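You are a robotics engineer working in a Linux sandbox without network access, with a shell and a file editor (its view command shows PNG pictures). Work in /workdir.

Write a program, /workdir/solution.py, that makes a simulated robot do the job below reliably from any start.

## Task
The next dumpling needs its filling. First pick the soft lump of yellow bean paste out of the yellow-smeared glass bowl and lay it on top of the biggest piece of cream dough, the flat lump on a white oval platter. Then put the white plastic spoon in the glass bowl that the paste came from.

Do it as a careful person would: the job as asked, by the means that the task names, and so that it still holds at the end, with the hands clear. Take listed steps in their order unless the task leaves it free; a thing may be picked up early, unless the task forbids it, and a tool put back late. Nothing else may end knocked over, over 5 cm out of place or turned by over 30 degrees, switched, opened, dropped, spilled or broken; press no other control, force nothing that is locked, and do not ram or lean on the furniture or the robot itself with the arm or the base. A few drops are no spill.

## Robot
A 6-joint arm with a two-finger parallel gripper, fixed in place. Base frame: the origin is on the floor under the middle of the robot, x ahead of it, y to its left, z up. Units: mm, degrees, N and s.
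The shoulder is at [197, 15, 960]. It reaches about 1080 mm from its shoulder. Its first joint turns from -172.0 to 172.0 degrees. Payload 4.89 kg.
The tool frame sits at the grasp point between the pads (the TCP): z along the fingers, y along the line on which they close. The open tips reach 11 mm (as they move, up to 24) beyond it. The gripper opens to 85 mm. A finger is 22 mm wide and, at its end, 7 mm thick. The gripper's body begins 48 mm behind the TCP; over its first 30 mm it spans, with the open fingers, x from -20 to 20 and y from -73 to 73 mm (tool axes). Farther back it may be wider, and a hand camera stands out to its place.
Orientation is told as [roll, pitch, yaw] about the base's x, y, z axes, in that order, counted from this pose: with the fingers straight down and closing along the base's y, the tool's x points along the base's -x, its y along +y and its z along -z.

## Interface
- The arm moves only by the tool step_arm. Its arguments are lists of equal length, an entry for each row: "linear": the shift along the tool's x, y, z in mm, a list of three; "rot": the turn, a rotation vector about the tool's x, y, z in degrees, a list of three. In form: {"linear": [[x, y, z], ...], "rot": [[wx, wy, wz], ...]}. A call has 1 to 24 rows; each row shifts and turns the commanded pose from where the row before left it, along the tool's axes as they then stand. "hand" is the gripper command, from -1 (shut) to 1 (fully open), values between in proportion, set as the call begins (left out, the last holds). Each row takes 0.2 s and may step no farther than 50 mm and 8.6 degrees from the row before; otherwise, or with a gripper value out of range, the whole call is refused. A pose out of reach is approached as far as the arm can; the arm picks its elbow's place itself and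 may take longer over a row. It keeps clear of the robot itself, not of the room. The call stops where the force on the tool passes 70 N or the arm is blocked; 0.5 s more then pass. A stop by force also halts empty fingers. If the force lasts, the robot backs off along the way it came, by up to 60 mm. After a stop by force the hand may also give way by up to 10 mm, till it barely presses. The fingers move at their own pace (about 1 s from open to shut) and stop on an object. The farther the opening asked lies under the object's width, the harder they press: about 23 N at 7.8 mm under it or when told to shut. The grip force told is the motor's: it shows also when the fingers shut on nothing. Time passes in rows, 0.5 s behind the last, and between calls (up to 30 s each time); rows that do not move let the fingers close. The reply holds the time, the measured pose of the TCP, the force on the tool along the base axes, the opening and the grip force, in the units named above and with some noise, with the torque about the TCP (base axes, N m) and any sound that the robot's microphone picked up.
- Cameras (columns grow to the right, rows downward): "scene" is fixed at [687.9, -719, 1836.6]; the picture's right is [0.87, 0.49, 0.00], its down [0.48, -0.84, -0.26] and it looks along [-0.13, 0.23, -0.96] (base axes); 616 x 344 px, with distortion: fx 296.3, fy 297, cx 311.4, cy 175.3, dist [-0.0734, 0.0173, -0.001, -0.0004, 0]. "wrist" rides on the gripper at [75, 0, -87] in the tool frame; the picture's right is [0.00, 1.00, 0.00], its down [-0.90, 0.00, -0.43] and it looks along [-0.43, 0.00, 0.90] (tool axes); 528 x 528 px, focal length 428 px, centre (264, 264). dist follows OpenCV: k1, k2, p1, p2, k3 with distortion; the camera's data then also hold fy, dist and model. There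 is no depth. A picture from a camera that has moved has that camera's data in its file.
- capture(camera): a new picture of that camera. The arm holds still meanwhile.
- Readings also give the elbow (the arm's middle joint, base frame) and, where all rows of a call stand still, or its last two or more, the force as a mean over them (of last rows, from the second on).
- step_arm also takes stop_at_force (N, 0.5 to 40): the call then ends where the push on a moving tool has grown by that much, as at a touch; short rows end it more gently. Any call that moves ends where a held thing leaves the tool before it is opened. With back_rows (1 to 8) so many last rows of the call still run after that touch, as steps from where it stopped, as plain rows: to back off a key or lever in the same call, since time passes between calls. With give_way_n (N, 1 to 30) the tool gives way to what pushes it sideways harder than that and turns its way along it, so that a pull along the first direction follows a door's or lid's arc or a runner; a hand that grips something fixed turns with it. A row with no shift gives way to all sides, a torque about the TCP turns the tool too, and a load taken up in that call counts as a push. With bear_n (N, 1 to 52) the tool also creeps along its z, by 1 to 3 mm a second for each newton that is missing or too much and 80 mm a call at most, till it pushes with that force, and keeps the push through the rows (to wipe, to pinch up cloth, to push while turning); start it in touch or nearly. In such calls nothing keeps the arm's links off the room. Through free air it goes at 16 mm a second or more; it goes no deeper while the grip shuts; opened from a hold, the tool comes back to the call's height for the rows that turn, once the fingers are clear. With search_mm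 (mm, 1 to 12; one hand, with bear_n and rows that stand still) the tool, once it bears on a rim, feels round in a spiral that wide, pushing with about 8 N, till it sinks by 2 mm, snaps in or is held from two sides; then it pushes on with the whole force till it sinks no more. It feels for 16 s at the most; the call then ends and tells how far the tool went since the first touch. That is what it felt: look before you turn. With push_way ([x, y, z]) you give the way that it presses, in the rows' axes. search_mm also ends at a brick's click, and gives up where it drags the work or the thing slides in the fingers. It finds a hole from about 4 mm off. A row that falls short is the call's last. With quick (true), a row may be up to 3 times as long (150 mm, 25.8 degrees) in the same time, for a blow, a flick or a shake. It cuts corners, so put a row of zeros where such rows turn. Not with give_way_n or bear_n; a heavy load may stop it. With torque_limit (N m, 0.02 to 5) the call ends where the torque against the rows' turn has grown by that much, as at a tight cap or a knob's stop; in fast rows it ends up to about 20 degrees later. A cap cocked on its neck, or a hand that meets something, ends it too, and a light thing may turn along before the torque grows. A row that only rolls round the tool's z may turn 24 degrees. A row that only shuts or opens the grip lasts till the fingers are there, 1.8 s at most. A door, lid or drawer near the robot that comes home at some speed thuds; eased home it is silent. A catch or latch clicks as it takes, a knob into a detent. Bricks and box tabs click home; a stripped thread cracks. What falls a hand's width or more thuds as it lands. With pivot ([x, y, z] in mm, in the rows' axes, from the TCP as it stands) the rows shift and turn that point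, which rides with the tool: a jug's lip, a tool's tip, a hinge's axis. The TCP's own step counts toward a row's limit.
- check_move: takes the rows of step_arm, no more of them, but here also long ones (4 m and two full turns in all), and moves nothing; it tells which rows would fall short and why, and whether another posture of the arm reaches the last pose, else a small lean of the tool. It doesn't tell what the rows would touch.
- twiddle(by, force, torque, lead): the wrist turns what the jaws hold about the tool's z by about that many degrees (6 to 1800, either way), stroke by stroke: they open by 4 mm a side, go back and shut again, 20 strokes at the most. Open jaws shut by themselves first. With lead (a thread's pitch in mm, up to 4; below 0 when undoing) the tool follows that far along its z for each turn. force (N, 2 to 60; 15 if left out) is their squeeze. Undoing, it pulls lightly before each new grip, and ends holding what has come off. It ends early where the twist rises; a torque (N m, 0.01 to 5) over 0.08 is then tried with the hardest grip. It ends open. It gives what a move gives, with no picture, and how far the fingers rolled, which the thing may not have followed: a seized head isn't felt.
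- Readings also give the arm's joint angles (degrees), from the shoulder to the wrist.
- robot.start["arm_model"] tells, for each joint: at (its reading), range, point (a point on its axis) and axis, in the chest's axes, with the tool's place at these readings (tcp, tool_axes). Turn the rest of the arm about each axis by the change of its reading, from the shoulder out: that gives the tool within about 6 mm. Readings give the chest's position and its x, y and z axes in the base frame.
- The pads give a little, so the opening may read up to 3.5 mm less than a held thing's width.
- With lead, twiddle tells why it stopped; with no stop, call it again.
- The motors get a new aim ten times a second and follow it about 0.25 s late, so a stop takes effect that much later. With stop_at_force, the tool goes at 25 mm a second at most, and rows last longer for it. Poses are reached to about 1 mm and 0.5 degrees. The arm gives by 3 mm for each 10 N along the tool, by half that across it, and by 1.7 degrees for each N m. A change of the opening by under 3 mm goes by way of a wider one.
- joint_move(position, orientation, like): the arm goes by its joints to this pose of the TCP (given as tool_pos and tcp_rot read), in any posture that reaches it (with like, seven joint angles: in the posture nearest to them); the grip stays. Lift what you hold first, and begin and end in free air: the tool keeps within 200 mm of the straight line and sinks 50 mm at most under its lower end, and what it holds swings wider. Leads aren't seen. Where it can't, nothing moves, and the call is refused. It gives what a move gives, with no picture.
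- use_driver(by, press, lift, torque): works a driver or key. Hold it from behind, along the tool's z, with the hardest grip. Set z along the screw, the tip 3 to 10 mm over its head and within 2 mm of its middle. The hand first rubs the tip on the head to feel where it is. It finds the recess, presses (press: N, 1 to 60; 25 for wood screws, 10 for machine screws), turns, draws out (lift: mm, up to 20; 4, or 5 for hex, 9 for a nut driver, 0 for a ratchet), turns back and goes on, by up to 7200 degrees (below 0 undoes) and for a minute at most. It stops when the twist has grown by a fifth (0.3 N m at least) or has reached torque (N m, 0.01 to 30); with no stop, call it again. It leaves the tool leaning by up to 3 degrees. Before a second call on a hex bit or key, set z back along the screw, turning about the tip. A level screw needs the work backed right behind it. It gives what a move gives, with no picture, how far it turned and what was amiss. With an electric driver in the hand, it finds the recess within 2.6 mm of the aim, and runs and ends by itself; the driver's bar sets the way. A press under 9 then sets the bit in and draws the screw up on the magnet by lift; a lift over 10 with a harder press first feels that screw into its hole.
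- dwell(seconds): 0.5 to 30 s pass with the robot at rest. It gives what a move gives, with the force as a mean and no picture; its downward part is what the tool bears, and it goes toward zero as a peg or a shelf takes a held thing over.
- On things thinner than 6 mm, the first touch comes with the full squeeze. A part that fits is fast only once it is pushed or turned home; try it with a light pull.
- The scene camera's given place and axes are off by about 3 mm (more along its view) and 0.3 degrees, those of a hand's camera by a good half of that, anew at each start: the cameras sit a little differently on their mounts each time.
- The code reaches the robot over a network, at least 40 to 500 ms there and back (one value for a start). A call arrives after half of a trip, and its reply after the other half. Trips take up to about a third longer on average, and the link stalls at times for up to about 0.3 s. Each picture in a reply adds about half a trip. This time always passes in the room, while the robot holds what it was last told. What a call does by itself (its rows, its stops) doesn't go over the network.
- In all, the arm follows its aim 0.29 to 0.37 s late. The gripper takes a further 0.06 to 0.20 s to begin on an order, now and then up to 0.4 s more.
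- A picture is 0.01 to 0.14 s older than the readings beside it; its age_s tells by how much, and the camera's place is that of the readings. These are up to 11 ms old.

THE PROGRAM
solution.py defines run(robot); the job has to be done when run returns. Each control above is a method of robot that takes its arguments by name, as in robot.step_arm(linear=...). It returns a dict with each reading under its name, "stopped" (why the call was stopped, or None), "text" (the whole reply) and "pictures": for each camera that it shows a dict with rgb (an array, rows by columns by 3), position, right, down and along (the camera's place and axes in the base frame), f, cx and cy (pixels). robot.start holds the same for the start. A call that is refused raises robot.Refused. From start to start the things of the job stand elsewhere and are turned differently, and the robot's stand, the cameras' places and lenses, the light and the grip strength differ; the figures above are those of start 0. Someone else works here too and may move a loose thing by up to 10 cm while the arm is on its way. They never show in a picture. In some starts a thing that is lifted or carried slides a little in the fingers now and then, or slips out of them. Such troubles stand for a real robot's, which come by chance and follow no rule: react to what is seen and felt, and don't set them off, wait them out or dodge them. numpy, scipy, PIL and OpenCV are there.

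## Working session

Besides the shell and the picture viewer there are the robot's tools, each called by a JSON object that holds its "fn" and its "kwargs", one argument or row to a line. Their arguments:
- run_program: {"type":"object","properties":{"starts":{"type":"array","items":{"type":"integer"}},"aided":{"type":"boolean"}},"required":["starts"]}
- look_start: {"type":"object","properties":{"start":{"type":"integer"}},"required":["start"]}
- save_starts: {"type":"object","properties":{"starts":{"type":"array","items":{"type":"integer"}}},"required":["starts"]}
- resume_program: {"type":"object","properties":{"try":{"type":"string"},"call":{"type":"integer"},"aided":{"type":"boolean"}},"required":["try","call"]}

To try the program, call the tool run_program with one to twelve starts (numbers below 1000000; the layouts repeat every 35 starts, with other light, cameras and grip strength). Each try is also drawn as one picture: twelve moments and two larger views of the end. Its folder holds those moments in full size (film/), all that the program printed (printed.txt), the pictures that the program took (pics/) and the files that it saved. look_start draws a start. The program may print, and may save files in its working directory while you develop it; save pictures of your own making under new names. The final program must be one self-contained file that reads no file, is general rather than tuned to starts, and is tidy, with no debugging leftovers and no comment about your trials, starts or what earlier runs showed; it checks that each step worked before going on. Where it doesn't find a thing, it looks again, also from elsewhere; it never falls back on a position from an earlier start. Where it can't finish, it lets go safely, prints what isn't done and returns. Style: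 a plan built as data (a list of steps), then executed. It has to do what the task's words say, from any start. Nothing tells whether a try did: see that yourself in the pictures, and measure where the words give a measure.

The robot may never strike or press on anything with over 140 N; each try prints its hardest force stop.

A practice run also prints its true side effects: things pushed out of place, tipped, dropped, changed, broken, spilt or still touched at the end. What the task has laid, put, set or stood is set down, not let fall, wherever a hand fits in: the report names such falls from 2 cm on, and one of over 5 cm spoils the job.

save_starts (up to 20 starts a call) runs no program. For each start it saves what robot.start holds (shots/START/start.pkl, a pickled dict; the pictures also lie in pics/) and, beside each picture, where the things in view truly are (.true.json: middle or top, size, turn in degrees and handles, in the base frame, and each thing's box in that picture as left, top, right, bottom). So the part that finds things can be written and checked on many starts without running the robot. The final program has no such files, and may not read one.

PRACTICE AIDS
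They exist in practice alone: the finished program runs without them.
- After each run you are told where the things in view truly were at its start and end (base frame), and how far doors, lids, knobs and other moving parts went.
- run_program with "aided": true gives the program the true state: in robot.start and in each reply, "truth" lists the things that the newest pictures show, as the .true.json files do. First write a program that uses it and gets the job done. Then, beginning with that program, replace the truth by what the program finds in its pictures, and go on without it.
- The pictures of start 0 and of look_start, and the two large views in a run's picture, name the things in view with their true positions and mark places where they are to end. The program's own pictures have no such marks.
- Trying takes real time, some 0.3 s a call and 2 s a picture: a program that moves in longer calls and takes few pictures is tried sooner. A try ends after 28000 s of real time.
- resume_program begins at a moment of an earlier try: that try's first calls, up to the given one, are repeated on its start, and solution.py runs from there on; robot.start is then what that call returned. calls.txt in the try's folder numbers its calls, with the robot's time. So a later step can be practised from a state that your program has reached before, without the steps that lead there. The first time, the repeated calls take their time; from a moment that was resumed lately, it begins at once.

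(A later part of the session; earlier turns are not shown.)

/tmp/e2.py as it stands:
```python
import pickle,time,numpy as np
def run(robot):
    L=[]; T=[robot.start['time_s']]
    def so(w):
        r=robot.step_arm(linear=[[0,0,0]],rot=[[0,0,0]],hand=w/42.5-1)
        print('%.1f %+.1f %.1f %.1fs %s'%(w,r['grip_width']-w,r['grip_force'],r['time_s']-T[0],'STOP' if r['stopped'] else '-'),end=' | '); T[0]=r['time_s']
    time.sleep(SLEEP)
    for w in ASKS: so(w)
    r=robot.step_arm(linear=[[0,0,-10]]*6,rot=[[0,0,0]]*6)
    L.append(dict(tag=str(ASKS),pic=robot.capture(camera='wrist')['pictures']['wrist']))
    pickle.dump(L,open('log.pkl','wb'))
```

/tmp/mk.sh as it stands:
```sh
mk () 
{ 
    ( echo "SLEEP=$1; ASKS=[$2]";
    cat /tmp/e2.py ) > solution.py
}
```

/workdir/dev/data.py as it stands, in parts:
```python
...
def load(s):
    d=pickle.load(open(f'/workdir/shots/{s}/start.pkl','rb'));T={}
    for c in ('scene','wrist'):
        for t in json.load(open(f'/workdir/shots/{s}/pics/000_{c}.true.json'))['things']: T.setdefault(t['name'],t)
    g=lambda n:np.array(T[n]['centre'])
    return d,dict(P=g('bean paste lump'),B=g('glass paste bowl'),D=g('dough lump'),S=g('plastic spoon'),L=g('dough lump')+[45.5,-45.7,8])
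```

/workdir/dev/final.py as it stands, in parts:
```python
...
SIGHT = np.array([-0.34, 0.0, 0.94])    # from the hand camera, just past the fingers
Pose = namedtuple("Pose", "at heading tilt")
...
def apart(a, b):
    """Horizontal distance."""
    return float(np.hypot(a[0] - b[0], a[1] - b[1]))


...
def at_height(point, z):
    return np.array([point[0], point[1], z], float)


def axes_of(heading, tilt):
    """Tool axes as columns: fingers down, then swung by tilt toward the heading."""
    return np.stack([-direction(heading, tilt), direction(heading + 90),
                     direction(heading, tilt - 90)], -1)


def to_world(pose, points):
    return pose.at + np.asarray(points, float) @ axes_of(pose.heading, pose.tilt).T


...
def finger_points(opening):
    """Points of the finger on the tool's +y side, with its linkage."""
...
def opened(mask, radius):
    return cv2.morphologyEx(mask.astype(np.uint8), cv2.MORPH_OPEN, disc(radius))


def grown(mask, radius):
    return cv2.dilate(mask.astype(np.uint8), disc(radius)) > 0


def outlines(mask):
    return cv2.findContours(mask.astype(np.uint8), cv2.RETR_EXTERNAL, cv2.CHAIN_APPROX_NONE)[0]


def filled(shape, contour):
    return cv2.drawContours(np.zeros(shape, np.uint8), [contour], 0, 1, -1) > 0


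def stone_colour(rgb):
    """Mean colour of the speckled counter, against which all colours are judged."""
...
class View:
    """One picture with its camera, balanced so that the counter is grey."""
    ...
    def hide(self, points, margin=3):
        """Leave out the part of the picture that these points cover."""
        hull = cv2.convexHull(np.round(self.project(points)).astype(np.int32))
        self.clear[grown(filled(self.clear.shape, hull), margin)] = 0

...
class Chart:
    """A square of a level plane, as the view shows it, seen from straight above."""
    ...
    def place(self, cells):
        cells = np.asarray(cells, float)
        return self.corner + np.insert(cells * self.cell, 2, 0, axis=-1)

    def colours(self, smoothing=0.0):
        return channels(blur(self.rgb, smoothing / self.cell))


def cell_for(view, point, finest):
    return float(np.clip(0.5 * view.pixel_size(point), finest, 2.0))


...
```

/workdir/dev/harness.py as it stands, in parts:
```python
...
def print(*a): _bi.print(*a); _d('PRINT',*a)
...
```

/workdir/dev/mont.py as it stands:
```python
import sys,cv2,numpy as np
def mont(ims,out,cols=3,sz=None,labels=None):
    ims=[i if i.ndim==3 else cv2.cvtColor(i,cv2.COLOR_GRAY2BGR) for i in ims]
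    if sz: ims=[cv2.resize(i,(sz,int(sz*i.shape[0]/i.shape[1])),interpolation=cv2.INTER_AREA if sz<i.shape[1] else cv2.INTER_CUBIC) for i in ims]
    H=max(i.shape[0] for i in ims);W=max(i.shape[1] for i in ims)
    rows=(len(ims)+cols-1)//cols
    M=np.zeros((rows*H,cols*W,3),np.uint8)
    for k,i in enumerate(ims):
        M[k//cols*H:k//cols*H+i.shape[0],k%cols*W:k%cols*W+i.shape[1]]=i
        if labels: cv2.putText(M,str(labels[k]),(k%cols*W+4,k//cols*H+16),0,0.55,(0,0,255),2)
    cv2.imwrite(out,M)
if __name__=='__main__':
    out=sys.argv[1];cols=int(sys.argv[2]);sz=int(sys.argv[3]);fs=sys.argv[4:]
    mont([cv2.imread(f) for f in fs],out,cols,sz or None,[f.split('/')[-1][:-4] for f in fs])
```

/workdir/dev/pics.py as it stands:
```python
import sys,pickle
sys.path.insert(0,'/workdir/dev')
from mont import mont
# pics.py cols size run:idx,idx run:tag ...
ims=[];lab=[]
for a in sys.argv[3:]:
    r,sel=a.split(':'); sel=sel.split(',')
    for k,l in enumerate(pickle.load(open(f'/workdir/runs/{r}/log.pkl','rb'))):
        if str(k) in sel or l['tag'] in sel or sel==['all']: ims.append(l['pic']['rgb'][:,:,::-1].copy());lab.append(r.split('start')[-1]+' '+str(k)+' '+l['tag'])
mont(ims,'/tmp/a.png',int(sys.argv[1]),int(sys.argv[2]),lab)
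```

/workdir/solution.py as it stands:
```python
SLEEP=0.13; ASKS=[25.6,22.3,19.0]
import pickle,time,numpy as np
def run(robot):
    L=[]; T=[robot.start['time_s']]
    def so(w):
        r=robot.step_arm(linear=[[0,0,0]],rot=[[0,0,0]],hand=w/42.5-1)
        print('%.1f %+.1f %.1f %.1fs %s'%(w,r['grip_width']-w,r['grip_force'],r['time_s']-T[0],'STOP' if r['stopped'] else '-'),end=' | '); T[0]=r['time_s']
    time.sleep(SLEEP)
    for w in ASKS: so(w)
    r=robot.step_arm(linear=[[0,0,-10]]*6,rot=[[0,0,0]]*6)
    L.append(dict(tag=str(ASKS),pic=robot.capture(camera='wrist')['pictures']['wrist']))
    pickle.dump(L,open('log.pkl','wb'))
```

```bash
cd /workdir && for r in runs/00[456]_* runs/01[1-6]_*; do [ -f $r/debug.txt ] || continue; echo -n "$(basename $r): "; grep -E "paste.*'hand'" $r/debug.txt | head -8 | awk '{h="";for(i=1;i<=NF;i++){ if($i ~ /hand/){h=$(i+1); gsub(/[},]/,"",h)} if($i=="w") printf "%.1f>%s(%s) ", (h+1)*42.5,$(i+1), $(i+2)}}'; echo; done; python3 dev/pics.py 4 380 033_start28:all 034_start28:all 035_start28:all 036_start28:all
```

```text
012_start0: 
012_start18: 
012_start3: 
013_start0: 
013_start12: 47.6>47.4(0.0) 46.8>47.4(0.0) 31.9>32.3(0.0) 31.9>32.3(0.1) 46.3>46.1(0.0) 39.5>39.1(0.1) 36.1>36.5(0.0) 33.1>33.3(0.5) 
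013_start16: 32.7>33.3(0.1) 28.0>28.0(0.2) 24.7>25.2(0.0) 21.2>21.2(0.0) 18.3>17.7(0.6) 26.8>27.3(0.0) 
014_start0: 32.7>32.7(0.2) 28.0>27.8(0.0) 25.1>25.4(0.1) 21.7>21.3(0.1) 18.3>18.6(0.2) 27.6>27.4(0.1) 
014_start12: 47.2>47.4(0.0) 44.2>44.3(0.0) 40.8>41.3(0.1) 37.4>37.0(0.0) 34.0>34.5(0.1) 31.0>29.1(0.3) 38.2>38.5(0.0) 
014_start16: 32.7>33.4(0.1) 28.0>28.0(0.1) 25.1>25.3(0.0) 21.7>22.0(0.2) 18.3>17.9(0.2) 26.8>27.0(0.0) 
016_start10: 47.6>47.4(0.1) 42.5>42.4(0.0) 39.1>39.7(0.0) 35.7>35.6(0.1) 32.3>32.5(0.2) 29.3>28.3(0.6) 35.3>35.4(0.2) 30.6>30.4(0.0) 
016_start11: 32.3>32.4(0.1) 28.0>28.2(0.0) 24.7>24.4(0.1) 21.7>21.3(0.0) 18.3>18.3(0.3) 27.2>27.7(0.1) 29.3>29.1(0.1) 25.5>25.4(0.0) 
016_start14: 47.2>47.1(0.1) 42.1>42.1(0.1) 38.7>39.4(0.2) 35.3>35.9(0.1) 32.3>31.9(0.3) 28.9>27.0(0.2) 36.1>35.7(0.1) 
016_start19: 34.0>33.5(0.1) 28.0>28.4(0.0) 25.1>24.3(0.1) 21.7>21.8(0.1) 18.3>17.7(0.3) 26.8>26.6(0.0) 
016_start2: 32.7>33.0(0.0) 28.0>28.5(0.1) 25.1>24.3(0.0) 21.7>21.6(0.0) 18.3>18.5(0.0) 27.6>27.7(0.0) 
016_start20: 46.3>46.5(0.0) 41.6>41.4(0.1) 38.2>38.3(0.2) 34.9>35.4(0.0) 31.4>29.1(0.0) 28.5>28.4(0.1) 42.9>43.3(0.0) 38.2>38.4(0.0) 
016_start24: 47.2>47.1(0.2) 42.1>42.5(0.1) 38.7>39.4(0.0) 35.7>35.6(0.1) 32.3>32.5(0.7) 28.9>28.6(0.4) 37.4>37.4(0.0) 
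016_start44: 31.4>31.9(0.0) 27.2>27.8(0.0) 24.2>24.3(0.0) 20.8>20.6(0.0) 17.4>16.6(0.4) 25.5>25.7(0.1) 
016_start45: 47.2>47.3(0.2) 42.1>42.6(0.2) 38.7>39.1(0.0) 35.3>35.1(0.1) 32.3>31.1(0.2) 28.9>28.0(0.1) 37.0>37.8(0.1) 
016_start49: 46.8>47.0(0.0) 41.6>42.2(0.1) 38.2>37.8(0.0) 34.9>34.8(0.1) 31.4>31.9(0.0) 28.5>26.1(0.1) 35.3>35.3(0.1) 
016_start7: 47.2>47.3(0.0) 42.1>42.6(0.0) 38.7>39.0(0.1) 35.3>34.9(0.1) 32.3>32.6(0.3) 28.9>26.3(0.6) 35.3>35.1(0.0) 
016_start8: 47.2>47.0(0.2) 42.1>42.7(0.1) 38.7>39.1(0.1) 35.3>35.2(0.1) 32.3>32.5(0.0) 28.9>28.0(0.4) 37.0>37.2(0.0) 
```

View /tmp/a.png

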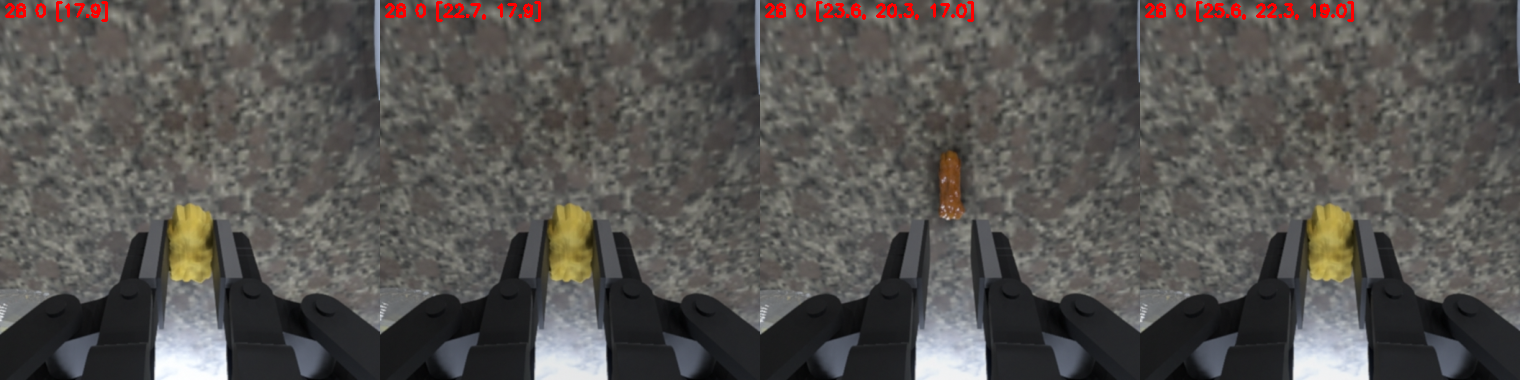

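```bash
cd /workdir && ls runs/011_start12 runs/012_start0 runs/005_start0; grep -n -i "hand=\|def close\|def grip\|def pinch" runs/011_start12/solution.py runs/012_start0/solution.py runs/005_start0/solution.py| head -20; head -c 1500 runs/011_start16/printed.txt; head -c 1500 runs/012_start0/debug.txt; grep -n -A8 "def close_softly" runs/012_start0/solution.py
```

```text
runs/005_start0:
calls.txt
film
film.png
log.pkl
pics
printed.txt
solution.py

runs/011_start12:
calls.txt
film
film.png
log.pkl
pics
printed.txt
solution.py

runs/012_start0:
calls.txt
debug.txt
film
film.png
log.pkl
pics
printed.txt
solution.py
runs/011_start12/solution.py:62:        s.last=s.r.step_arm(linear=[[0,0,0]],rot=[[0,0,0]],hand=float(np.clip(mm/42.5-1,-1,1)))
runs/012_start0/solution.py:65:        s.last=s.r.step_arm(linear=[[0,0,0]],rot=[[0,0,0]],hand=float(np.clip(mm/42.5-1,-1,1)))
runs/005_start0/solution.py:31:        s.last = s.r.step_arm(linear=[[0,0,0]]*n, rot=[[0,0,0]]*n, hand=float(np.clip(mm/42.5-1,-1,1)))
go [ 697.4 -563.   988.4] [  0.  -1. -39.] -> [697.0, -561.9, 988.4] w 85.2 0.1 t 4.2  []
go [ 735.5 -516.7  988.4] [  0.  -1. -39.] -> [735.4, -516.5, 989.5] w 85.2 0.1 t 6.0  []
PLAN [0, 0, np.float64(-50.7205219343837)] mis 0.0 gap 45
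hand 32.0 32.0 0.0 None
go [ 741.  -560.   885.8] [  0.   0. -51.] -> [741.1, -558.9, 884.6] w 32.0 0.1 t 10.3  []
go [ 741.  -560.   837.8] [  0.   0. -51.] -> [741.3, -559.3, 838.6] w 32.0 0.0 t 13.7  []
go [ 741.  -560.   820.8] [  0.   0. -51.] -> [740.9, -560.6, 823.2] w 32.0 0.1 t 16.4 stopped in row 10: the force on the tool changed by as much as was asked; the commanded pose now lies on the r []
go [ 740.9 -560.6  825.2] [  0.   0. -51.] -> [741.1, -560.3, 825.4] w 32.0 0.0 t 17.8  []
hand 16.0 16.1 0.4 None
go [ 740.9 -560.6  880.2] [  0.   0. -51.] -> [740.5, -560.5, 879.3] w 16.1 0.4 t 21.9  []
   CHANGE Pheld bean paste lump [741.0, -560.0, 805.0] -> [740.0, -560.0, 859.0] None None tcp [740.5, -560.5, 879.3]
go [ 763.8 -296.4  895.2] [  0.   0. -51.] -> [761.1, -294.2, 895.1] w 16.1 0.5 t 25.6  []
   CHANGE D1 bean paste lump [740.0, -560.0, 859.0] -> [761.0, -294.0, 875.0] None None tcp [761.1, -294.2, 895.1]
go [ 787.  -277.4  910.2] [  0.   0. -51.] -> [786.3, -277.1, 910.1] w 16.1 0.1 t 27.4  []
   CHANGE D2 bean paste lump [761.0, -294.0, 875.0] -> [786.0, -277.0, 890.0] None None tcp [786.3, -277.1, 910.1]
go [ 749.  -277.4  865.2] [  0.   0. -51.] -> [748.5, -277.0, 865.7] w 16.1 0.5 t 29.6  []
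   CHANGE D3 bean paste lumphand 45 45.1 0.0 None
go [ 671. -560.  880.] [ 0.  0. 40.] -> [671.2, -561.6, 878.2] w 45.1 0.2 t 5.4  []
go [ 671.  -560.   825.5] [ 0.  0. 40.] -> [670.4, -560.2, 825.7] w 45.1 0.0 t 8.7  []
hand 41 41.0 0.0 None
SIZE 41 41.0 0.0 ([671.0, -560.0, 805.0], np.float64(34.2), 812.0)
hand 38 38.4 0.0 None
SIZE 38 38.4 0.0 ([671.0, -560.0, 805.0], np.float64(34.2), 812.0)
hand 35 35.2 0.1 None
SIZE 35 35.2 0.1 ([671.0, -560.0, 805.0], np.float64(34.2), 812.0)
go [ 671.  -560.   835.5] [ 0.  0. 40.] -> [670.2, -560.4, 835.2] w 35.2 0.1 t 17.4  []
SIZE   lift ([671.0, -560.0, 805.0], np.float64(34.2), 812.0)
go [ 671.  -560.   825.5] [ 0.  0. 40.] -> [671.3, -560.7, 824.8] w 35.2 0.1 t 19.9  []
hand 32 32.0 0.5 None
SIZE 32 32.0 0.5 ([671.0, -560.0, 805.0], np.float64(30.5), 812.0)
go [ 671.  -560.   835.5] [ 0.  0. 40.] -> [670.5, -560.2, 834.2] w 32.0 0.4 t 24.1  []
   CHANGE lift bean paste lump [671.0, -560.0, 805.0] -> [671.0, -560.0, 812.0] None None tcp [670.5, -560.2, 834.2]
SIZE   lift ([671.0, -560.0, 812.0], np.float64(30.5), 819.0)
go [ 671.  -560.   825.5] [ 0.  0. 40.] -> [671.3, -559.5, 824.6] w 32.0 0.0 t 26.7  []
hand 29 28.3 0.7 None
   CHANGE w29 bean paste lump [671.0, -560.0, 812.0] -> [671.0, -559.0, 805.0] None None tcp [671.3, -559.5, 824.8]
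SIZE 29 28.3 0.7 ([671.0, -559.0, 805.0], np.float64(24.2), 812.0)
go [ 671.  -560.   835.5] [ 0.  0. 40.] -> [670.5, -560.2, 835.3] w 28.3 0.7 t 30.6  []
   CHANGE lift bean paste lump [671.0, -559.0, 805.0] -> [671.0, 
```

```bash
cd /workdir && for r in runs/00[456]_* runs/011_*; do echo -n "$(basename $r): "; grep -E "^hand" $r/printed.txt | head -4 | tr '\n' ';'; echo; done; cat > /tmp/inhand2.py <<'E'
import sys,pickle,glob,cv2
sys.path.insert(0,'/workdir/dev')
from mont import mont
ims=[];lab=[]
for r in sorted(glob.glob('/workdir/runs/0[01][1456]_start*')):
    if '014' in r or '016' in r: continue
    try: L=pickle.load(open(r+'/log.pkl','rb'))
    except: continue
    for l in L:
        if isinstance(l,dict) and l.get('tag') in('Pheld','held'):
            p=l.get('pic') or l.get('wrist')
            ims.append(p['rgb'][200:400,164:364,::-1].copy()); lab.append(r.split('/')[-1].replace('_start',' '))
mont(ims,'/tmp/a.png',7,220,lab)
E
python3 /tmp/inhand2.py
```

```text
004_start0: hand 60 -> [673.2, -558.1, 902.4] F [-0.2, 1.0, 0.0] w 60.4 0.0 stop None t 25.2;hand 40 -> [673.2, -558.1, 902.4] F [-0.1, -0.4, -0.2] w 40.3 0.0 stop None t 27.2;hand 25 -> [673.2, -558.1, 902.4] F [0.6, 0.1, -0.8] w 25.0 0.1 stop None t 29.2;hand 15 -> [673.2, -558.1, 902.4] F [-0.6, 0.2, 0.5] w 14.9 0.1 stop None t 31.0;
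005_start0: hand 30 -> [682.0, -561.0, 1481.0] F [1.3, 0.5, 0.2] w 29.9 0.0 stop None t 10.3;hand 85 -> [650.3, -500.7, 1199.3] F [0.3, 0.2, -0.8] w 85.1 0.1 stop None t 23.4;hand 40 -> [599.7, -480.2, 860.2] F [0.1, -0.5, 0.8] w 39.9 0.1 stop None t 34.0;hand 10 -> [599.4, -480.2, 858.1] F [0.4, 0.5, -0.3] w 10.0 0.1 stop None t 42.2;
006_start11: hand 28 -> [532.8, -114.1, 1025.3] F [-1.0, 0.8, -0.2] w 28.5 0.1 stop None t 1.6;hand 0 -> [861.4, -298.3, 844.6] F [0.4, 0.0, -0.8] w 9.6 40.7 stop None t 13.7;hand 22 -> [731.3, -763.3, 864.0] F [-0.2, -0.2, 0.1] w 21.8 0.0 stop None t 30.1;
006_start27: hand 0 -> [550.5, -311.8, 1020.4] F [0.4, -0.2, -0.6] w 0.0 18.5 stop None t 2.0;hand 28 -> [484.8, -496.4, 929.3] F [-0.4, -0.2, -0.8] w 28.2 0.1 stop None t 43.8;hand 0 -> [789.8, -228.1, 844.8] F [0.2, -0.4, 1.2] w 9.8 23.2 stop None t 55.4;hand 22 -> [490.0, -542.8, 857.9] F [-0.1, 0.5, -0.3] w 22.4 0.1 stop None t 71.5;
011_start12: hand 45.7 46.3 0.0 None;hand 26.9 27.3 0.2 None;hand 38.7 39.1 0.1 None;hand 28 27.9 0.0 None;
011_start16: hand 32.0 32.0 0.0 None;hand 16.0 16.1 0.4 None;hand 25.0 25.1 0.1 None;hand 28 28.2 0.0 None;
011_start2: hand 32.0 31.5 0.0 None;hand 16.0 16.1 0.0 None;hand 25.0 25.0 0.2 None;hand 28 27.9 0.1 None;
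011_start20: hand 43.1 42.7 0.1 None;hand 24.9 24.9 0.1 None;hand 36.1 35.5 0.0 None;hand 28 27.8 0.0 None;
011_start45: hand 43.1 42.8 0.1 None;hand 24.9 24.8 0.2 None;hand 36.1 35.9 0.1 None;hand 28 27.9 0.1 None;
011_start49: hand 44.7 45.0 0.1 None;hand 26.1 26.0 0.0 None;hand 37.7 37.3 0.0 None;hand 28 28.4 0.0 None;
```

View /tmp/a.png

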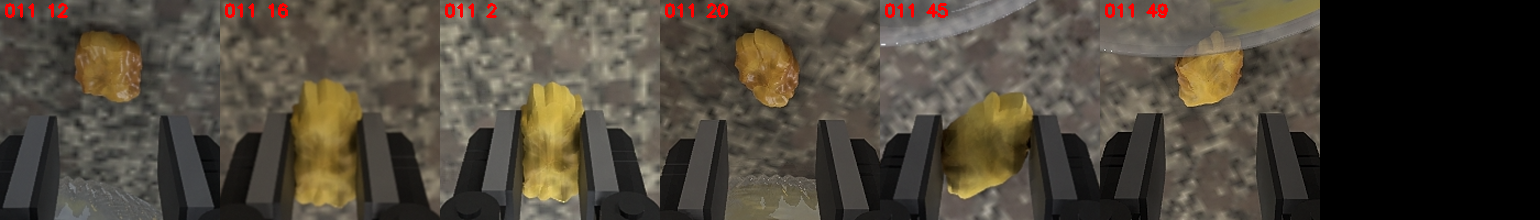

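```bash
cd /workdir && grep -B1 -m1 close_softly runs/025_start20/debug.txt | cut -c1-150;  grep -B1 -m1 close_softly runs/027_start31/debug.txt | cut -c1-150; . /tmp/mk.sh && mk 0.0 "31.5,40,29.3,38,27.1,36,24.9"
```

```text
15 t=41.0 pick_paste/move/send 3 {} [707.8, -522.0, 827.2] [0.2, -20.1, -121.2] w 46.3 0.1 F [0.2, 0.2, 0.4]  
16 t=42.1 pick_paste/close_softly/set_opening 1 {'hand': -0.02} [707.8, -522.0, 827.1] [0.2, -20.1, -121.2] w 41.1 0.0 F [-0.7, 0.4, 0.2]  
15 t=30.0 grip_paste/move/send 3 {} [705.1, -524.3, 825.3] [-0.2, 0.1, -44.9] w 32.4 0.1 F [-0.8, 0.2, -0.3]  
16 t=31.4 grip_paste/close_softly/set_opening 1 {'hand': -0.35} [705.1, -524.2, 825.3] [0.2, 0.0, -44.9] w 27.1 0.1 F [0.1, 0.8, 0.5]  
```

{"fn": "resume_program", "kwargs": {
  "try": "025_start20",
  "call": 15
}}

```text
start 20: the program ran to its end; ended at 60 s after 9 calls; force stops 0; side effects: paste is still touched; picture: runs/037_start20/film.png
truly, at the start (base frame, mm): bean paste lump middle [706.0, -525.0, 805.0]; dough lump middle [712.0, -242.0, 810.0]; plastic spoon middle [824.0, -263.0, 823.0], turned -174.0 degrees; glass paste bowl middle [670.0, -621.0, 832.0], turned -136.0 degrees; dough piece middle [741.0, -245.0, 811.0]; dough piece middle [749.0, -263.0, 811.0]; oval platter middle [758.0, -288.0, 818.0], turned -151.0 degrees
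truly, at the end (base frame, mm): bean paste lump middle [717.0, -508.0, 862.0]; dough lump middle [712.0, -242.0, 810.0]; plastic spoon middle [824.0, -263.0, 823.0], turned -174.0 degrees; glass paste bowl middle [670.0, -621.0, 832.0], turned -136.0 degrees; untied leaf parcel middle [775.0, -375.0, 811.0]; untied leaf parcel middle [806.0, -345.0, 810.0]; oval platter middle [758.0, -288.0, 818.0], turned -151.0 degrees; glass oil bowl middle [956.0, -544.0, 832.0], turned -135.0 degrees; dough piece middle [749.0, -263.0, 811.0]; dough piece middle [741.0, -245.0, 811.0]; leaf shred middle [1013.0, -511.0, 801.0]; rice bowl middle [1013.0, -417.0, 826.0], turned -135.0 degrees; banana leaf middle [1009.0, -677.0, 801.0]; banana leaf middle [1028.0, -691.0, 808.0]
truly, parts that move: top island drawer unit drawer slides from 0 (shut) to 475 (open) mm: 0 at the start, 0 to 0 on the way, 0 at the end; second island drawer unit drawer slides from 0 (shut) to 475 (open) mm: 0 at the start, 0 to 0 on the way, 0 at the end
31.5 -0.2 0.3 5.7s - | 40.0 +0.4 0.1 1.3s - | 29.3 +0.0 0.1 5.8s - | 38.0 +0.3 0.1 1.1s - | 27.1 +0.2 0.2 1.1s - | 36.0 +0.2 0.0 1.1s - | 24.9 -2.1 0.2 1.4s - |
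```

```bash
cd /workdir && . /tmp/mk.sh && mk 0.05 "30.5,39,27.7,36,24.9"
```

```text
(no output)
```

{"fn": "resume_program", "kwargs": {
  "try": "025_start20",
  "call": 15
}}

```text
start 20: the program ran to its end; ended at 58 s after 7 calls; force stops 0; side effects: paste is still touched; picture: runs/038_start20/film.png
truly, at the start (base frame, mm): bean paste lump middle [706.0, -525.0, 805.0]; dough lump middle [712.0, -242.0, 810.0]; plastic spoon middle [824.0, -263.0, 823.0], turned -174.0 degrees; glass paste bowl middle [670.0, -621.0, 832.0], turned -136.0 degrees; dough piece middle [741.0, -245.0, 811.0]; dough piece middle [749.0, -263.0, 811.0]; oval platter middle [758.0, -288.0, 818.0], turned -151.0 degrees
truly, at the end (base frame, mm): bean paste lump middle [716.0, -508.0, 862.0]; dough lump middle [712.0, -242.0, 810.0]; plastic spoon middle [824.0, -263.0, 823.0], turned -174.0 degrees; glass paste bowl middle [670.0, -621.0, 832.0], turned -136.0 degrees; untied leaf parcel middle [775.0, -375.0, 811.0]; untied leaf parcel middle [806.0, -345.0, 810.0]; oval platter middle [758.0, -288.0, 818.0], turned -151.0 degrees; glass oil bowl middle [956.0, -544.0, 832.0], turned -135.0 degrees; dough piece middle [749.0, -263.0, 811.0]; dough piece middle [741.0, -245.0, 811.0]; leaf shred middle [1013.0, -511.0, 801.0]; rice bowl middle [1013.0, -417.0, 826.0], turned -135.0 degrees; banana leaf middle [1009.0, -677.0, 801.0]; banana leaf middle [1028.0, -691.0, 808.0]
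30.5 +0.0 0.3 5.7s - | 39.0 +0.2 0.1 1.2s - | 27.7 -0.4 0.2 5.7s - | 36.0 +0.5 0.1 1.1s - | 24.9 -2.7 0.5 1.4s - |
```

```bash
cd /workdir && . /tmp/mk.sh && mk 0.05 "17.0,27,15.0,25,13.0,23,11"
```

```text
(no output)
```

{"fn": "resume_program", "kwargs": {
  "try": "027_start28",
  "call": 15
}}

```text
start 28: the program ran to its end; ended at 50 s after 9 calls; force stops 0; side effects: paste is still touched; picture: runs/039_start28/film.png
truly, at the start (base frame, mm): bean paste lump middle [635.0, -524.0, 805.0]; dough lump middle [642.0, -242.0, 810.0]; plastic spoon middle [753.0, -263.0, 823.0], turned -174.0 degrees; glass paste bowl middle [628.0, -691.0, 832.0], turned 178.0 degrees; dough piece middle [670.0, -245.0, 811.0]; dough piece middle [678.0, -263.0, 811.0]; oval platter middle [687.0, -288.0, 818.0], turned -150.0 degrees
truly, at the end (base frame, mm): bean paste lump middle [637.0, -524.0, 868.0]; dough lump middle [642.0, -242.0, 810.0]; plastic spoon middle [753.0, -263.0, 823.0], turned -174.0 degrees; glass paste bowl middle [628.0, -691.0, 832.0], turned 178.0 degrees; untied leaf parcel middle [704.0, -375.0, 811.0]; untied leaf parcel middle [736.0, -345.0, 810.0]; oval platter middle [687.0, -288.0, 818.0], turned -150.0 degrees; glass oil bowl middle [886.0, -544.0, 832.0], turned -135.0 degrees; dough piece middle [678.0, -263.0, 811.0]; dough piece middle [670.0, -245.0, 811.0]; leaf shred middle [943.0, -510.0, 801.0]; rice bowl middle [943.0, -417.0, 826.0], turned -135.0 degrees; banana leaf middle [938.0, -677.0, 801.0]; banana leaf middle [957.0, -691.0, 808.0]
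17.0 -0.1 0.4 1.2s - | 27.0 +0.2 0.0 1.4s - | 15.0 -1.8 1.4 1.6s - | 25.0 +0.2 0.0 1.2s - | 13.0 +0.4 0.7 5.8s - | 23.0 +0.2 0.0 1.3s - | 11.0 -0.7 1.6 1.4s - |
```

```bash
cd /workdir && cat runs/027_start29/printed.txt | cut -c1-150; grep -n "PIC\|find_lump\|choose\|lower \|PRINT\|TRUE\|crossing" runs/027_start29/debug.txt | sed -n '22,62p' | cut -c1-200
```

```text
DROP bean paste 0.94 [ 737.9 -250.3  885.9]
lay paste: the bean paste is not in the hand
check paste: the paste does not lie on the dough
lay paste: the bean paste is not in the hand
check paste: the bean paste is not to be seen
check paste: the bean paste is not to be seen
check paste: the bean paste is not to be seen
check paste: the bean paste is not to be seen
check paste: the bean paste is not to be seen
check paste: the bean paste is not to be seen
Not done: see that it lies there; grip the spoon; lift it; put it in the paste bowl; see that it lies there; see that the paste has stayed on the doug
55:       choose (22.5, (array([ 711. , -242.2,  843. ]), -104.9, -0.2), 26.4, None, 'counter', 800.0)
57:28 PIC 7 wrist lay_paste/paste_in_hand/view_of
58:       find_lump (array([ 710.8, -243.2,  862.8]), 16, '->', None, None)
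59:PRINT lay paste: the bean paste is not in the hand
62:31 PIC 8 wrist check_paste/lies_at/locate/look/view_of
65:33 PIC 9 wrist check_paste/lies_at/locate/look/view_of
68:PRINT check paste: the paste does not lie on the dough
70:35 PIC 10 wrist grip_paste/locate/look/view_of
75:37 PIC 11 wrist grip_paste/second_look/look/view_of
76:       find_lump (array([ 740. , -289.6,  805.5]), 25, '->', (array([ 738.8, -292.6,  805.5]),), array([37.1, 14. ]))
77:       crossing (array([ 736.8, -288.3,  818. ]), 0.02399154614079001)
78:       choose (24.1, (array([ 736.8, -288.3,  836.9]), 6.0, 0.0), 23.7, 9.94118508388693, 'counter', 800.0)
82:41 PIC 12 wrist grip_paste/hover/view_of
83:       find_lump (array([ 736.8, -288.3,  818. ]), 10, '->', (array([ 737.4, -287.3,  818. ]),), array([38.6, 12.4]))
86:       lower -3.7317796150115328
93:50 PIC 13 wrist lay_paste/paste_in_hand/view_of
94:      TRUE bean paste lump [736.0, -288.0, 883.0] None None
95:       find_lump (array([ 737.3, -288. ,  883.4]), 16, '->', None, None)
96:PRINT lay paste: the bean paste is not in the hand
99:53 PIC 14 wrist check_paste/lies_at/locate/look/view_of
100:      TRUE bean paste lump [725.0, -284.0, 981.0] None None
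103:55 PIC 15 wrist check_paste/lies_at/locate/search/look/view_of
105:56 PIC 16 scene check_paste/lies_at/locate/search/view_of
108:58 PIC 17 wrist check_paste/lies_at/locate/search/look/view_of
109:      TRUE bean paste lump [866.0, -277.0, 981.0] None None
111:59 PIC 18 scene check_paste/lies_at/locate/search/view_of
114:61 PIC 19 wrist check_paste/lies_at/locate/search/look/view_of
115:      TRUE bean paste lump [804.0, -147.0, 985.0] None None
117:62 PIC 20 scene check_paste/lies_at/locate/search/view_of
120:64 PIC 21 wrist check_paste/lies_at/locate/search/look/view_of
121:      TRUE bean paste lump [645.0, -148.0, 983.0] None None
123:65 PIC 22 scene check_paste/lies_at/locate/search/view_of
126:67 PIC 23 wrist check_paste/lies_at/locate/search/look/view_of
127:      TRUE bean paste lump [564.0, -281.0, 981.0] None None
129:68 PIC 24 scene check_paste/lies_at/locate/search/view_of
132:70 PIC 25 wrist check_paste/lies_at/locate/search/look/view_of
133:      TRUE bean paste lump [647.0, -419.0, 983.0] None None
135:71 PIC 26 scene check_paste/lies_at/locate/search/view_of
138:73 PIC 27 wrist check_paste/lies_at/locate/search/look/view_of
139:      TRUE bean paste lump [798.0, -415.0, 984.0] None None
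141:74 PIC 28 scene check_paste/lies_at/locate/search/view_of
```

```bash
cd /workdir && python3 dev/pics.py 3 480 027_start29:10,12,13 027_start25:$(grep -n "PIC" runs/027_start25/debug.txt | grep -v scene | awk '{print $3}' | tail -14 | sed -n '1p;4p;9p' | paste -sd,); cat runs/027_start25/printed.txt | cut -c1-150; cat runs/027_start30/printed.txt | cut -c1-150
```

```text
DROP bean paste 0.85 [ 768.5 -306.7  887.2]
lay paste: the bean paste is not in the hand
check paste: the paste does not lie on the dough
DROP spoon 0.43 [ 782.2 -481.6  931.6]
put spoon: the spoon is not in the hand
grip spoon: there is no way to get the hand there
grip spoon: there is no way to get the hand there
grip spoon: there is no way to get the hand there
grip spoon: there is no way to get the hand there
grip spoon: the two views of the spoon disagree
grip spoon: the two views of the spoon disagree
grip spoon: the fingertips did not come down beside the handle
grip spoon: the two views of the spoon disagree
Not done: grip the spoon; lift it; put it in the paste bowl; see that it lies there; see that the paste has stayed on the dough
DROP bean paste 0.59 [ 686.6 -315.1  892.4]
lay paste: the bean paste is not in the hand
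check paste: the paste does not lie on the dough
DROP spoon 0.29 [ 725.4 -365.   926.6]
put spoon: the spoon is not in the hand
grip spoon: the spoon is not to be seen
grip spoon: the spoon is not to be seen
grip spoon: the spoon is not to be seen
grip spoon: the spoon is not to be seen
grip spoon: the spoon is not to be seen
grip spoon: the spoon is not to be seen
grip spoon: the spoon is not to be seen
grip spoon: the spoon is not to be seen
Not done: grip the spoon; lift it; put it in the paste bowl; see that it lies there; see that the paste has stayed on the dough
```

View /tmp/a.png

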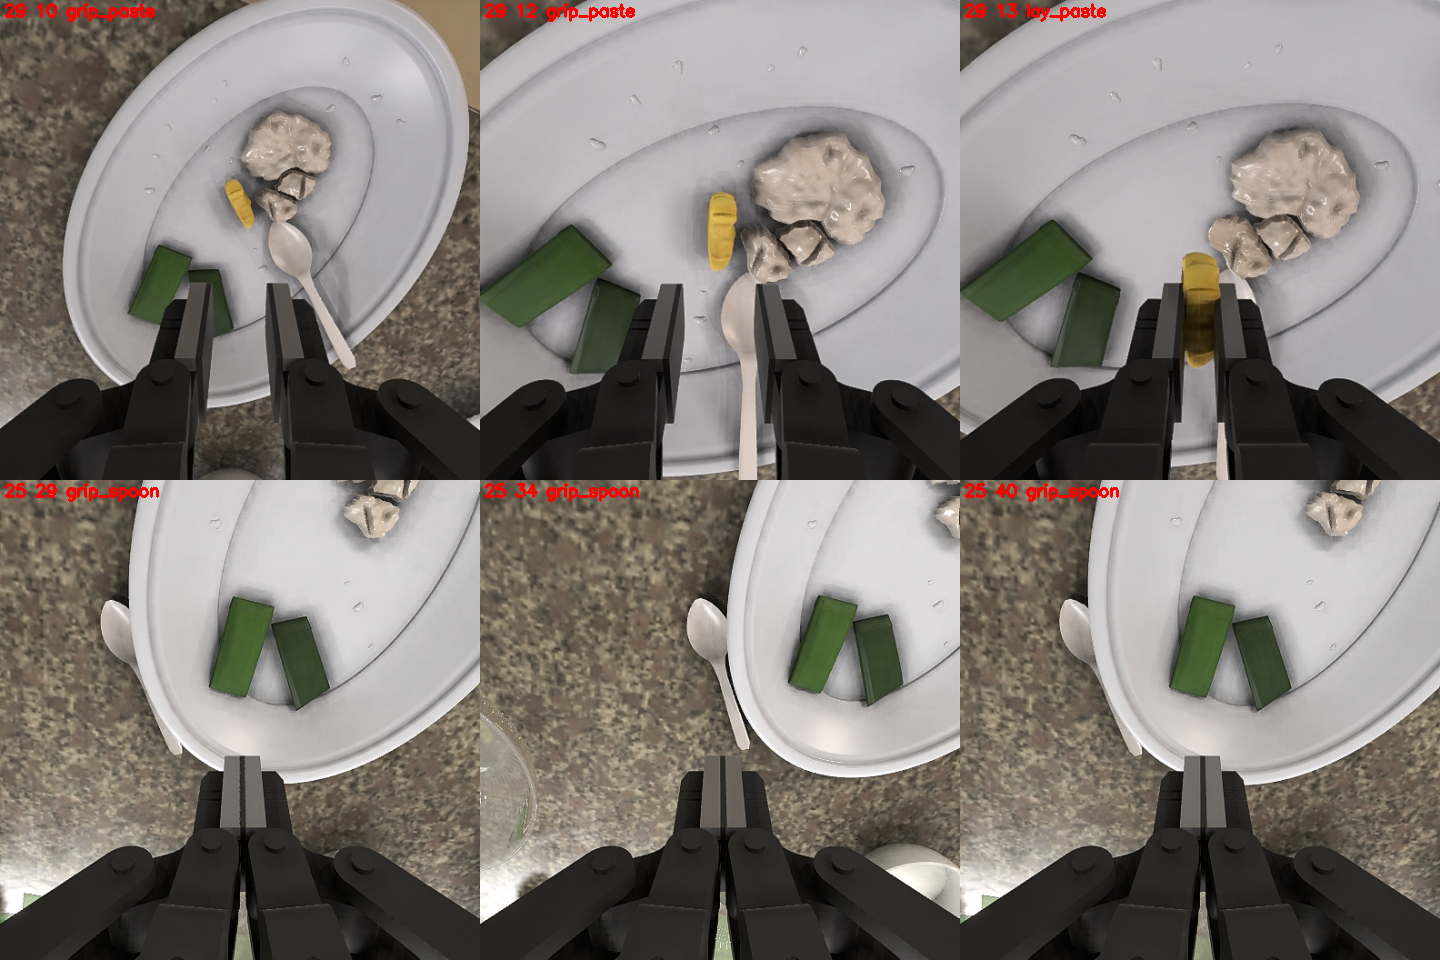

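```bash
cd /workdir && grep -n "PIC\|fit_spoon\|PRINT\|TRUE" runs/027_start30/debug.txt | sed -n '/DROP spoon/,$p' | head -24 | cut -c1-170; python3 dev/pics.py 3 500 027_start30:$(grep "PIC\|PRINT" runs/027_start30/debug.txt | sed -n '/DROP spoon/,$p' | grep PIC | head -6 | awk '{print $3}' | paste -sd,)
```

```text
143:PRINT DROP spoon 0.29 [ 725.4 -365.   926.6]
145:80 PIC 21 wrist put_spoon/locate/look/view_of
146:      TRUE plastic spoon [740.0, -343.0, 817.0] 164.0 4
149:PRINT put spoon: the spoon is not in the hand
152:83 PIC 22 wrist grip_spoon/locate/look/view_of
153:       fit_spoon (1, (array([ 586. , -586.6,  807. ]), -131.6, -23.2), 0.36)
156:85 PIC 23 wrist grip_spoon/locate/search/look/view_of
157:       fit_spoon (1, (array([ 723. , -613.7,  811.4]), 144.7, 24.4), 0.32)
159:86 PIC 24 scene grip_spoon/locate/search/view_of
160:       fit_spoon (1, (array([ 737.3, -343.6,  818.8]), -16.1, 3.1), 0.95)
163:88 PIC 25 wrist grip_spoon/locate/search/look/view_of
164:       fit_spoon (1, (array([ 950.6, -591.3,  814.8]), 163.4, 27.8), 0.54)
166:89 PIC 26 scene grip_spoon/locate/search/view_of
167:       fit_spoon (1, (array([ 737.4, -343.5,  819.4]), -16.1, 2.9), 0.95)
170:91 PIC 27 wrist grip_spoon/locate/search/look/view_of
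171:       fit_spoon (1, (array([ 745.2, -343.5,  823.6]), -176.4, 21.7), 0.57)
173:92 PIC 28 scene grip_spoon/locate/search/view_of
174:       fit_spoon (1, (array([ 737.5, -343.5,  819.2]), -16.1, 3.2), 0.95)
177:94 PIC 29 wrist grip_spoon/locate/search/look/view_of
178:       fit_spoon (1, (array([ 575.5, -611.9,  822.2]), -111.5, 5.2), 0.28)
180:95 PIC 30 scene grip_spoon/locate/search/view_of
181:       fit_spoon (1, (array([ 737.5, -343.5,  819.2]), -16.1, 3.4), 0.95)
184:97 PIC 31 wrist grip_spoon/locate/search/look/view_of
185:       fit_spoon (1, (array([ 631.8, -574.5,  805.1]), -147.6, 18.5), 0.45)
```

View /tmp/a.png

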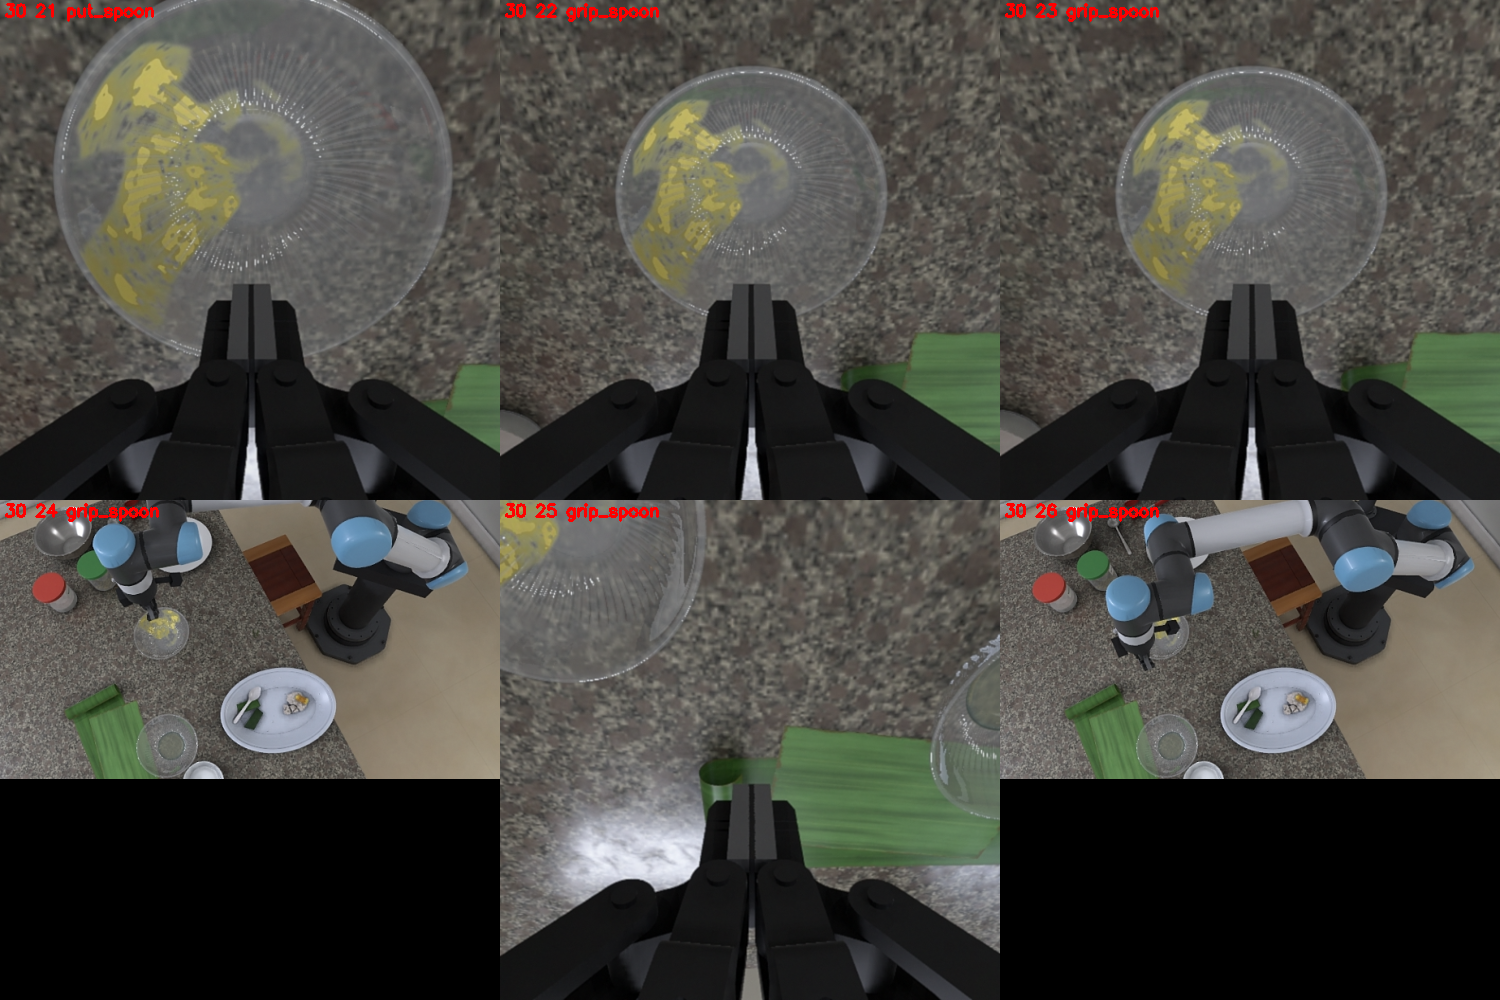

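```bash
cd /workdir && cat > /tmp/t21.py <<'E'
import sys,pickle,glob,numpy as np,cv2
sys.path.insert(0,'/workdir/dev')
import final as F
from final import *
def cands(view,near,radius):
    chart = Chart(view, near, radius + 25, cell_for(view, near, 0.5))
    light, red, blue = chart.colours(0.7)
    out=[]
    for least_red in (-0.03, 0.035, 0.07):
        yellow = chart.seen & (blue - 0.5*np.maximum(red-0.1,0) < -0.42) & (red > least_red) & (red < 0.6)
        for contour in outlines(opened(yellow, 2.5 / chart.cell)):
            area = (cv2.contourArea(contour) + len(contour) / 2) * chart.cell ** 2
            if not 120 < area < 1300: continue
            short, long = sorted(np.add(cv2.minAreaRect(contour)[1], 1) * chart.cell)
            inside = filled(yellow.shape, contour)
            depth, warmth = -np.percentile(blue[inside], 25), np.median(red[inside])
            at = chart.place(np.argwhere(inside).mean(0)[::-1])
            around = grown(inside, 10 / chart.cell) & ~inside
            alone = 1 - np.mean(blue[around] < -0.35)
            out.append((at,least_red,area,short,long,area/short/long,depth,warmth,alone))
    return out
R=[]
runs=sorted(glob.glob('/workdir/runs/02[4567]_start*'))
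for r in runs:
    L=pickle.load(open(r+'/log.pkl','rb')); st={}
    for k,l in enumerate(L):
        if k>45: break
        st.setdefault(l['cam'],stone_colour(l['pic']['rgb']))
        if l['cam']=='scene' and k>30: continue
        v=View(l['pic'],st[l['cam']])
        t=np.array(l['truth']['bean paste lump']['centre'],float)
        pose=Pose(np.array(l['p'],float),l['rpy'][2],-l['rpy'][1])
        inhand=np.linalg.norm(t-pose.at)<35
        if l['cam']=='wrist':
            for side in (1,-1): v.hide(to_world(pose,finger_points(l['width'])*[1,side,1]))
            d=axes_of(pose.heading,pose.tilt)@SIGHT
            near=t if inhand else v.eye+d*(806-v.eye[2])/d[2]; rad=16 if inhand else 130
        else: near=at_height(t,806); rad=600
        tp=v.eye+(t-v.eye)*(near[2]-v.eye[2])/(t[2]-v.eye[2])
        for c in cands(v,near,rad):
            R.append((r.split('/')[-1],k,l['cam'],inhand,apart(c[0],tp)<14,apart(c[0],l['truth']['glass paste bowl']['centre'])<130)+c)
pickle.dump(R,open('/tmp/cands.pkl','wb')); print(len(R))
E
time python3 /tmp/t21.py; cat > /tmp/t22.py <<'E'
import pickle,numpy as np
R=pickle.load(open('/tmp/cands.pkl','rb'))
np.set_printoptions(precision=2,suppress=True,linewidth=160)
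for cam in('wrist','scene'):
  for name,sel in (('true',lambda r:r[4] and not r[3]),('hand',lambda r:r[4] and r[3]),('smear',lambda r:not r[4] and r[5]),('other',lambda r:not r[4] and not r[5])):
    X=np.array([r[8:] for r in R if r[2]==cam and sel(r)])
    if len(X)==0: continue
    print(cam,name,len(X)); print(np.percentile(X,[0,1,5,50,95,99,100],axis=0).T)
E
python3 /tmp/t22.py
```

```text
1814
wrist true 844
[[135.75 302.44 483.75 624.25 674.5  702.   846.5 ]
 [ 10.39  13.22  16.63  21.71  24.85  26.38  28.43]
 [ 16.82  25.09  27.02  36.21  38.98  42.23  43.87]
 [  0.66   0.69   0.73   0.82   0.86   0.88   0.89]
 [  0.57   0.58   0.62   0.7    0.72   0.73   0.74]
 [  0.07   0.09   0.09   0.1    0.25   0.37   0.39]
 [  0.44   0.85   0.89   0.97   0.99   0.99   1.  ]]
wrist hand 348
[[185.   191.5  257.1  469.   600.62 674.25 676.  ]
 [  7.33   7.33   7.84  15.07  22.18  23.13  23.13]
 [ 22.37  22.41  24.83  37.5   42.92  46.67  46.99]
 [  0.71   0.71   0.75   0.85   0.9    0.9    0.91]
 [  0.59   0.6    0.67   0.71   0.77   0.78   0.79]
 [  0.1    0.1    0.1    0.14   0.24   0.3    0.31]
 [  0.77   0.78   0.84   0.89   0.94   0.95   0.95]]
wrist smear 438
[[120.25 121.34 125.46 201.12 456.5  494.02 551.75]
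 [  8.4    8.54   9.5   12.84  22.08  23.83  24.9 ]
 [ 14.    14.59  16.    22.94  32.15  36.01  38.68]
 [  0.45   0.55   0.58   0.72   0.79   0.81   0.82]
 [  0.48   0.49   0.5    0.54   0.59   0.6    0.61]
 [  0.01   0.02   0.03   0.05   0.06   0.08   0.09]
 [  0.45   0.5    0.58   0.76   0.88   0.92   0.93]]
wrist other 16
[[179.5  179.5  179.5  348.62 702.75 702.75 702.75]
 [ 13.7   13.7   13.7   16.06  28.2   28.2   28.2 ]
 [ 17.6   17.6   17.6   29.84  30.81  30.81  30.81]
 [  0.71   0.71   0.71   0.76   0.83   0.83   0.83]
 [  0.41   0.41   0.41   0.43   0.69   0.69   0.69]
 [  0.05   0.05   0.05   0.36   0.36   0.36   0.36]
 [  0.69   0.69   0.69   0.77   0.88   0.88   0.88]]
scene true 117
[[125.51 125.51 140.75 355.31 467.94 474.15 475.29]
 [  9.91   9.91   9.91  16.13  20.03  20.49  20.49]
 [ 16.92  16.92  18.05  29.97  34.42  34.65  34.65]
 [  0.68   0.68   0.71   0.77   0.84   0.85   0.85]
 [  0.41   0.41   0.42   0.61   0.66   0.66   0.67]
 [  0.08   0.08   0.08   0.2    0.33   0.34   0.34]
 [  0.72   0.76   0.8    0.93   0.98   0.99   0.99]]
scene smear 36
[[120.56 120.86 125.2  205.   297.   308.32 314.21]
 [ 10.6   10.65  10.93  13.3   18.06  19.51  20.19]
 [ 12.85  13.97  16.44  20.66  24.15  25.51  25.72]
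 [  0.63   0.63   0.65   0.72   0.76   0.78   0.8 ]
 [  0.44   0.44   0.45   0.51   0.53   0.54   0.54]
 [  0.02   0.02   0.02   0.04   0.05   0.05   0.05]
 [  0.53   0.53   0.53   0.67   0.79   0.81   0.81]]
scene other 15
[[ 167.21  167.21  167.21  214.99 1012.69 1012.69 1012.69]
 [  11.88   11.88   11.88   15.78   26.     26.     26.  ]
 [  17.21   17.21   17.21   24.84   54.76   54.76   54.76]
 [   0.71    0.71    0.71    0.73    0.79    0.79    0.79]
 [   0.21    0.21    0.21    0.42    0.43    0.43    0.43]
 [   0.35    0.35    0.35    0.35    0.58    0.58    0.58]
 [   0.81    0.81    0.81    0.99    1.      1.      1.  ]]
real	2m5.644s
user	1m52.920s
sys	0m14.532s
```

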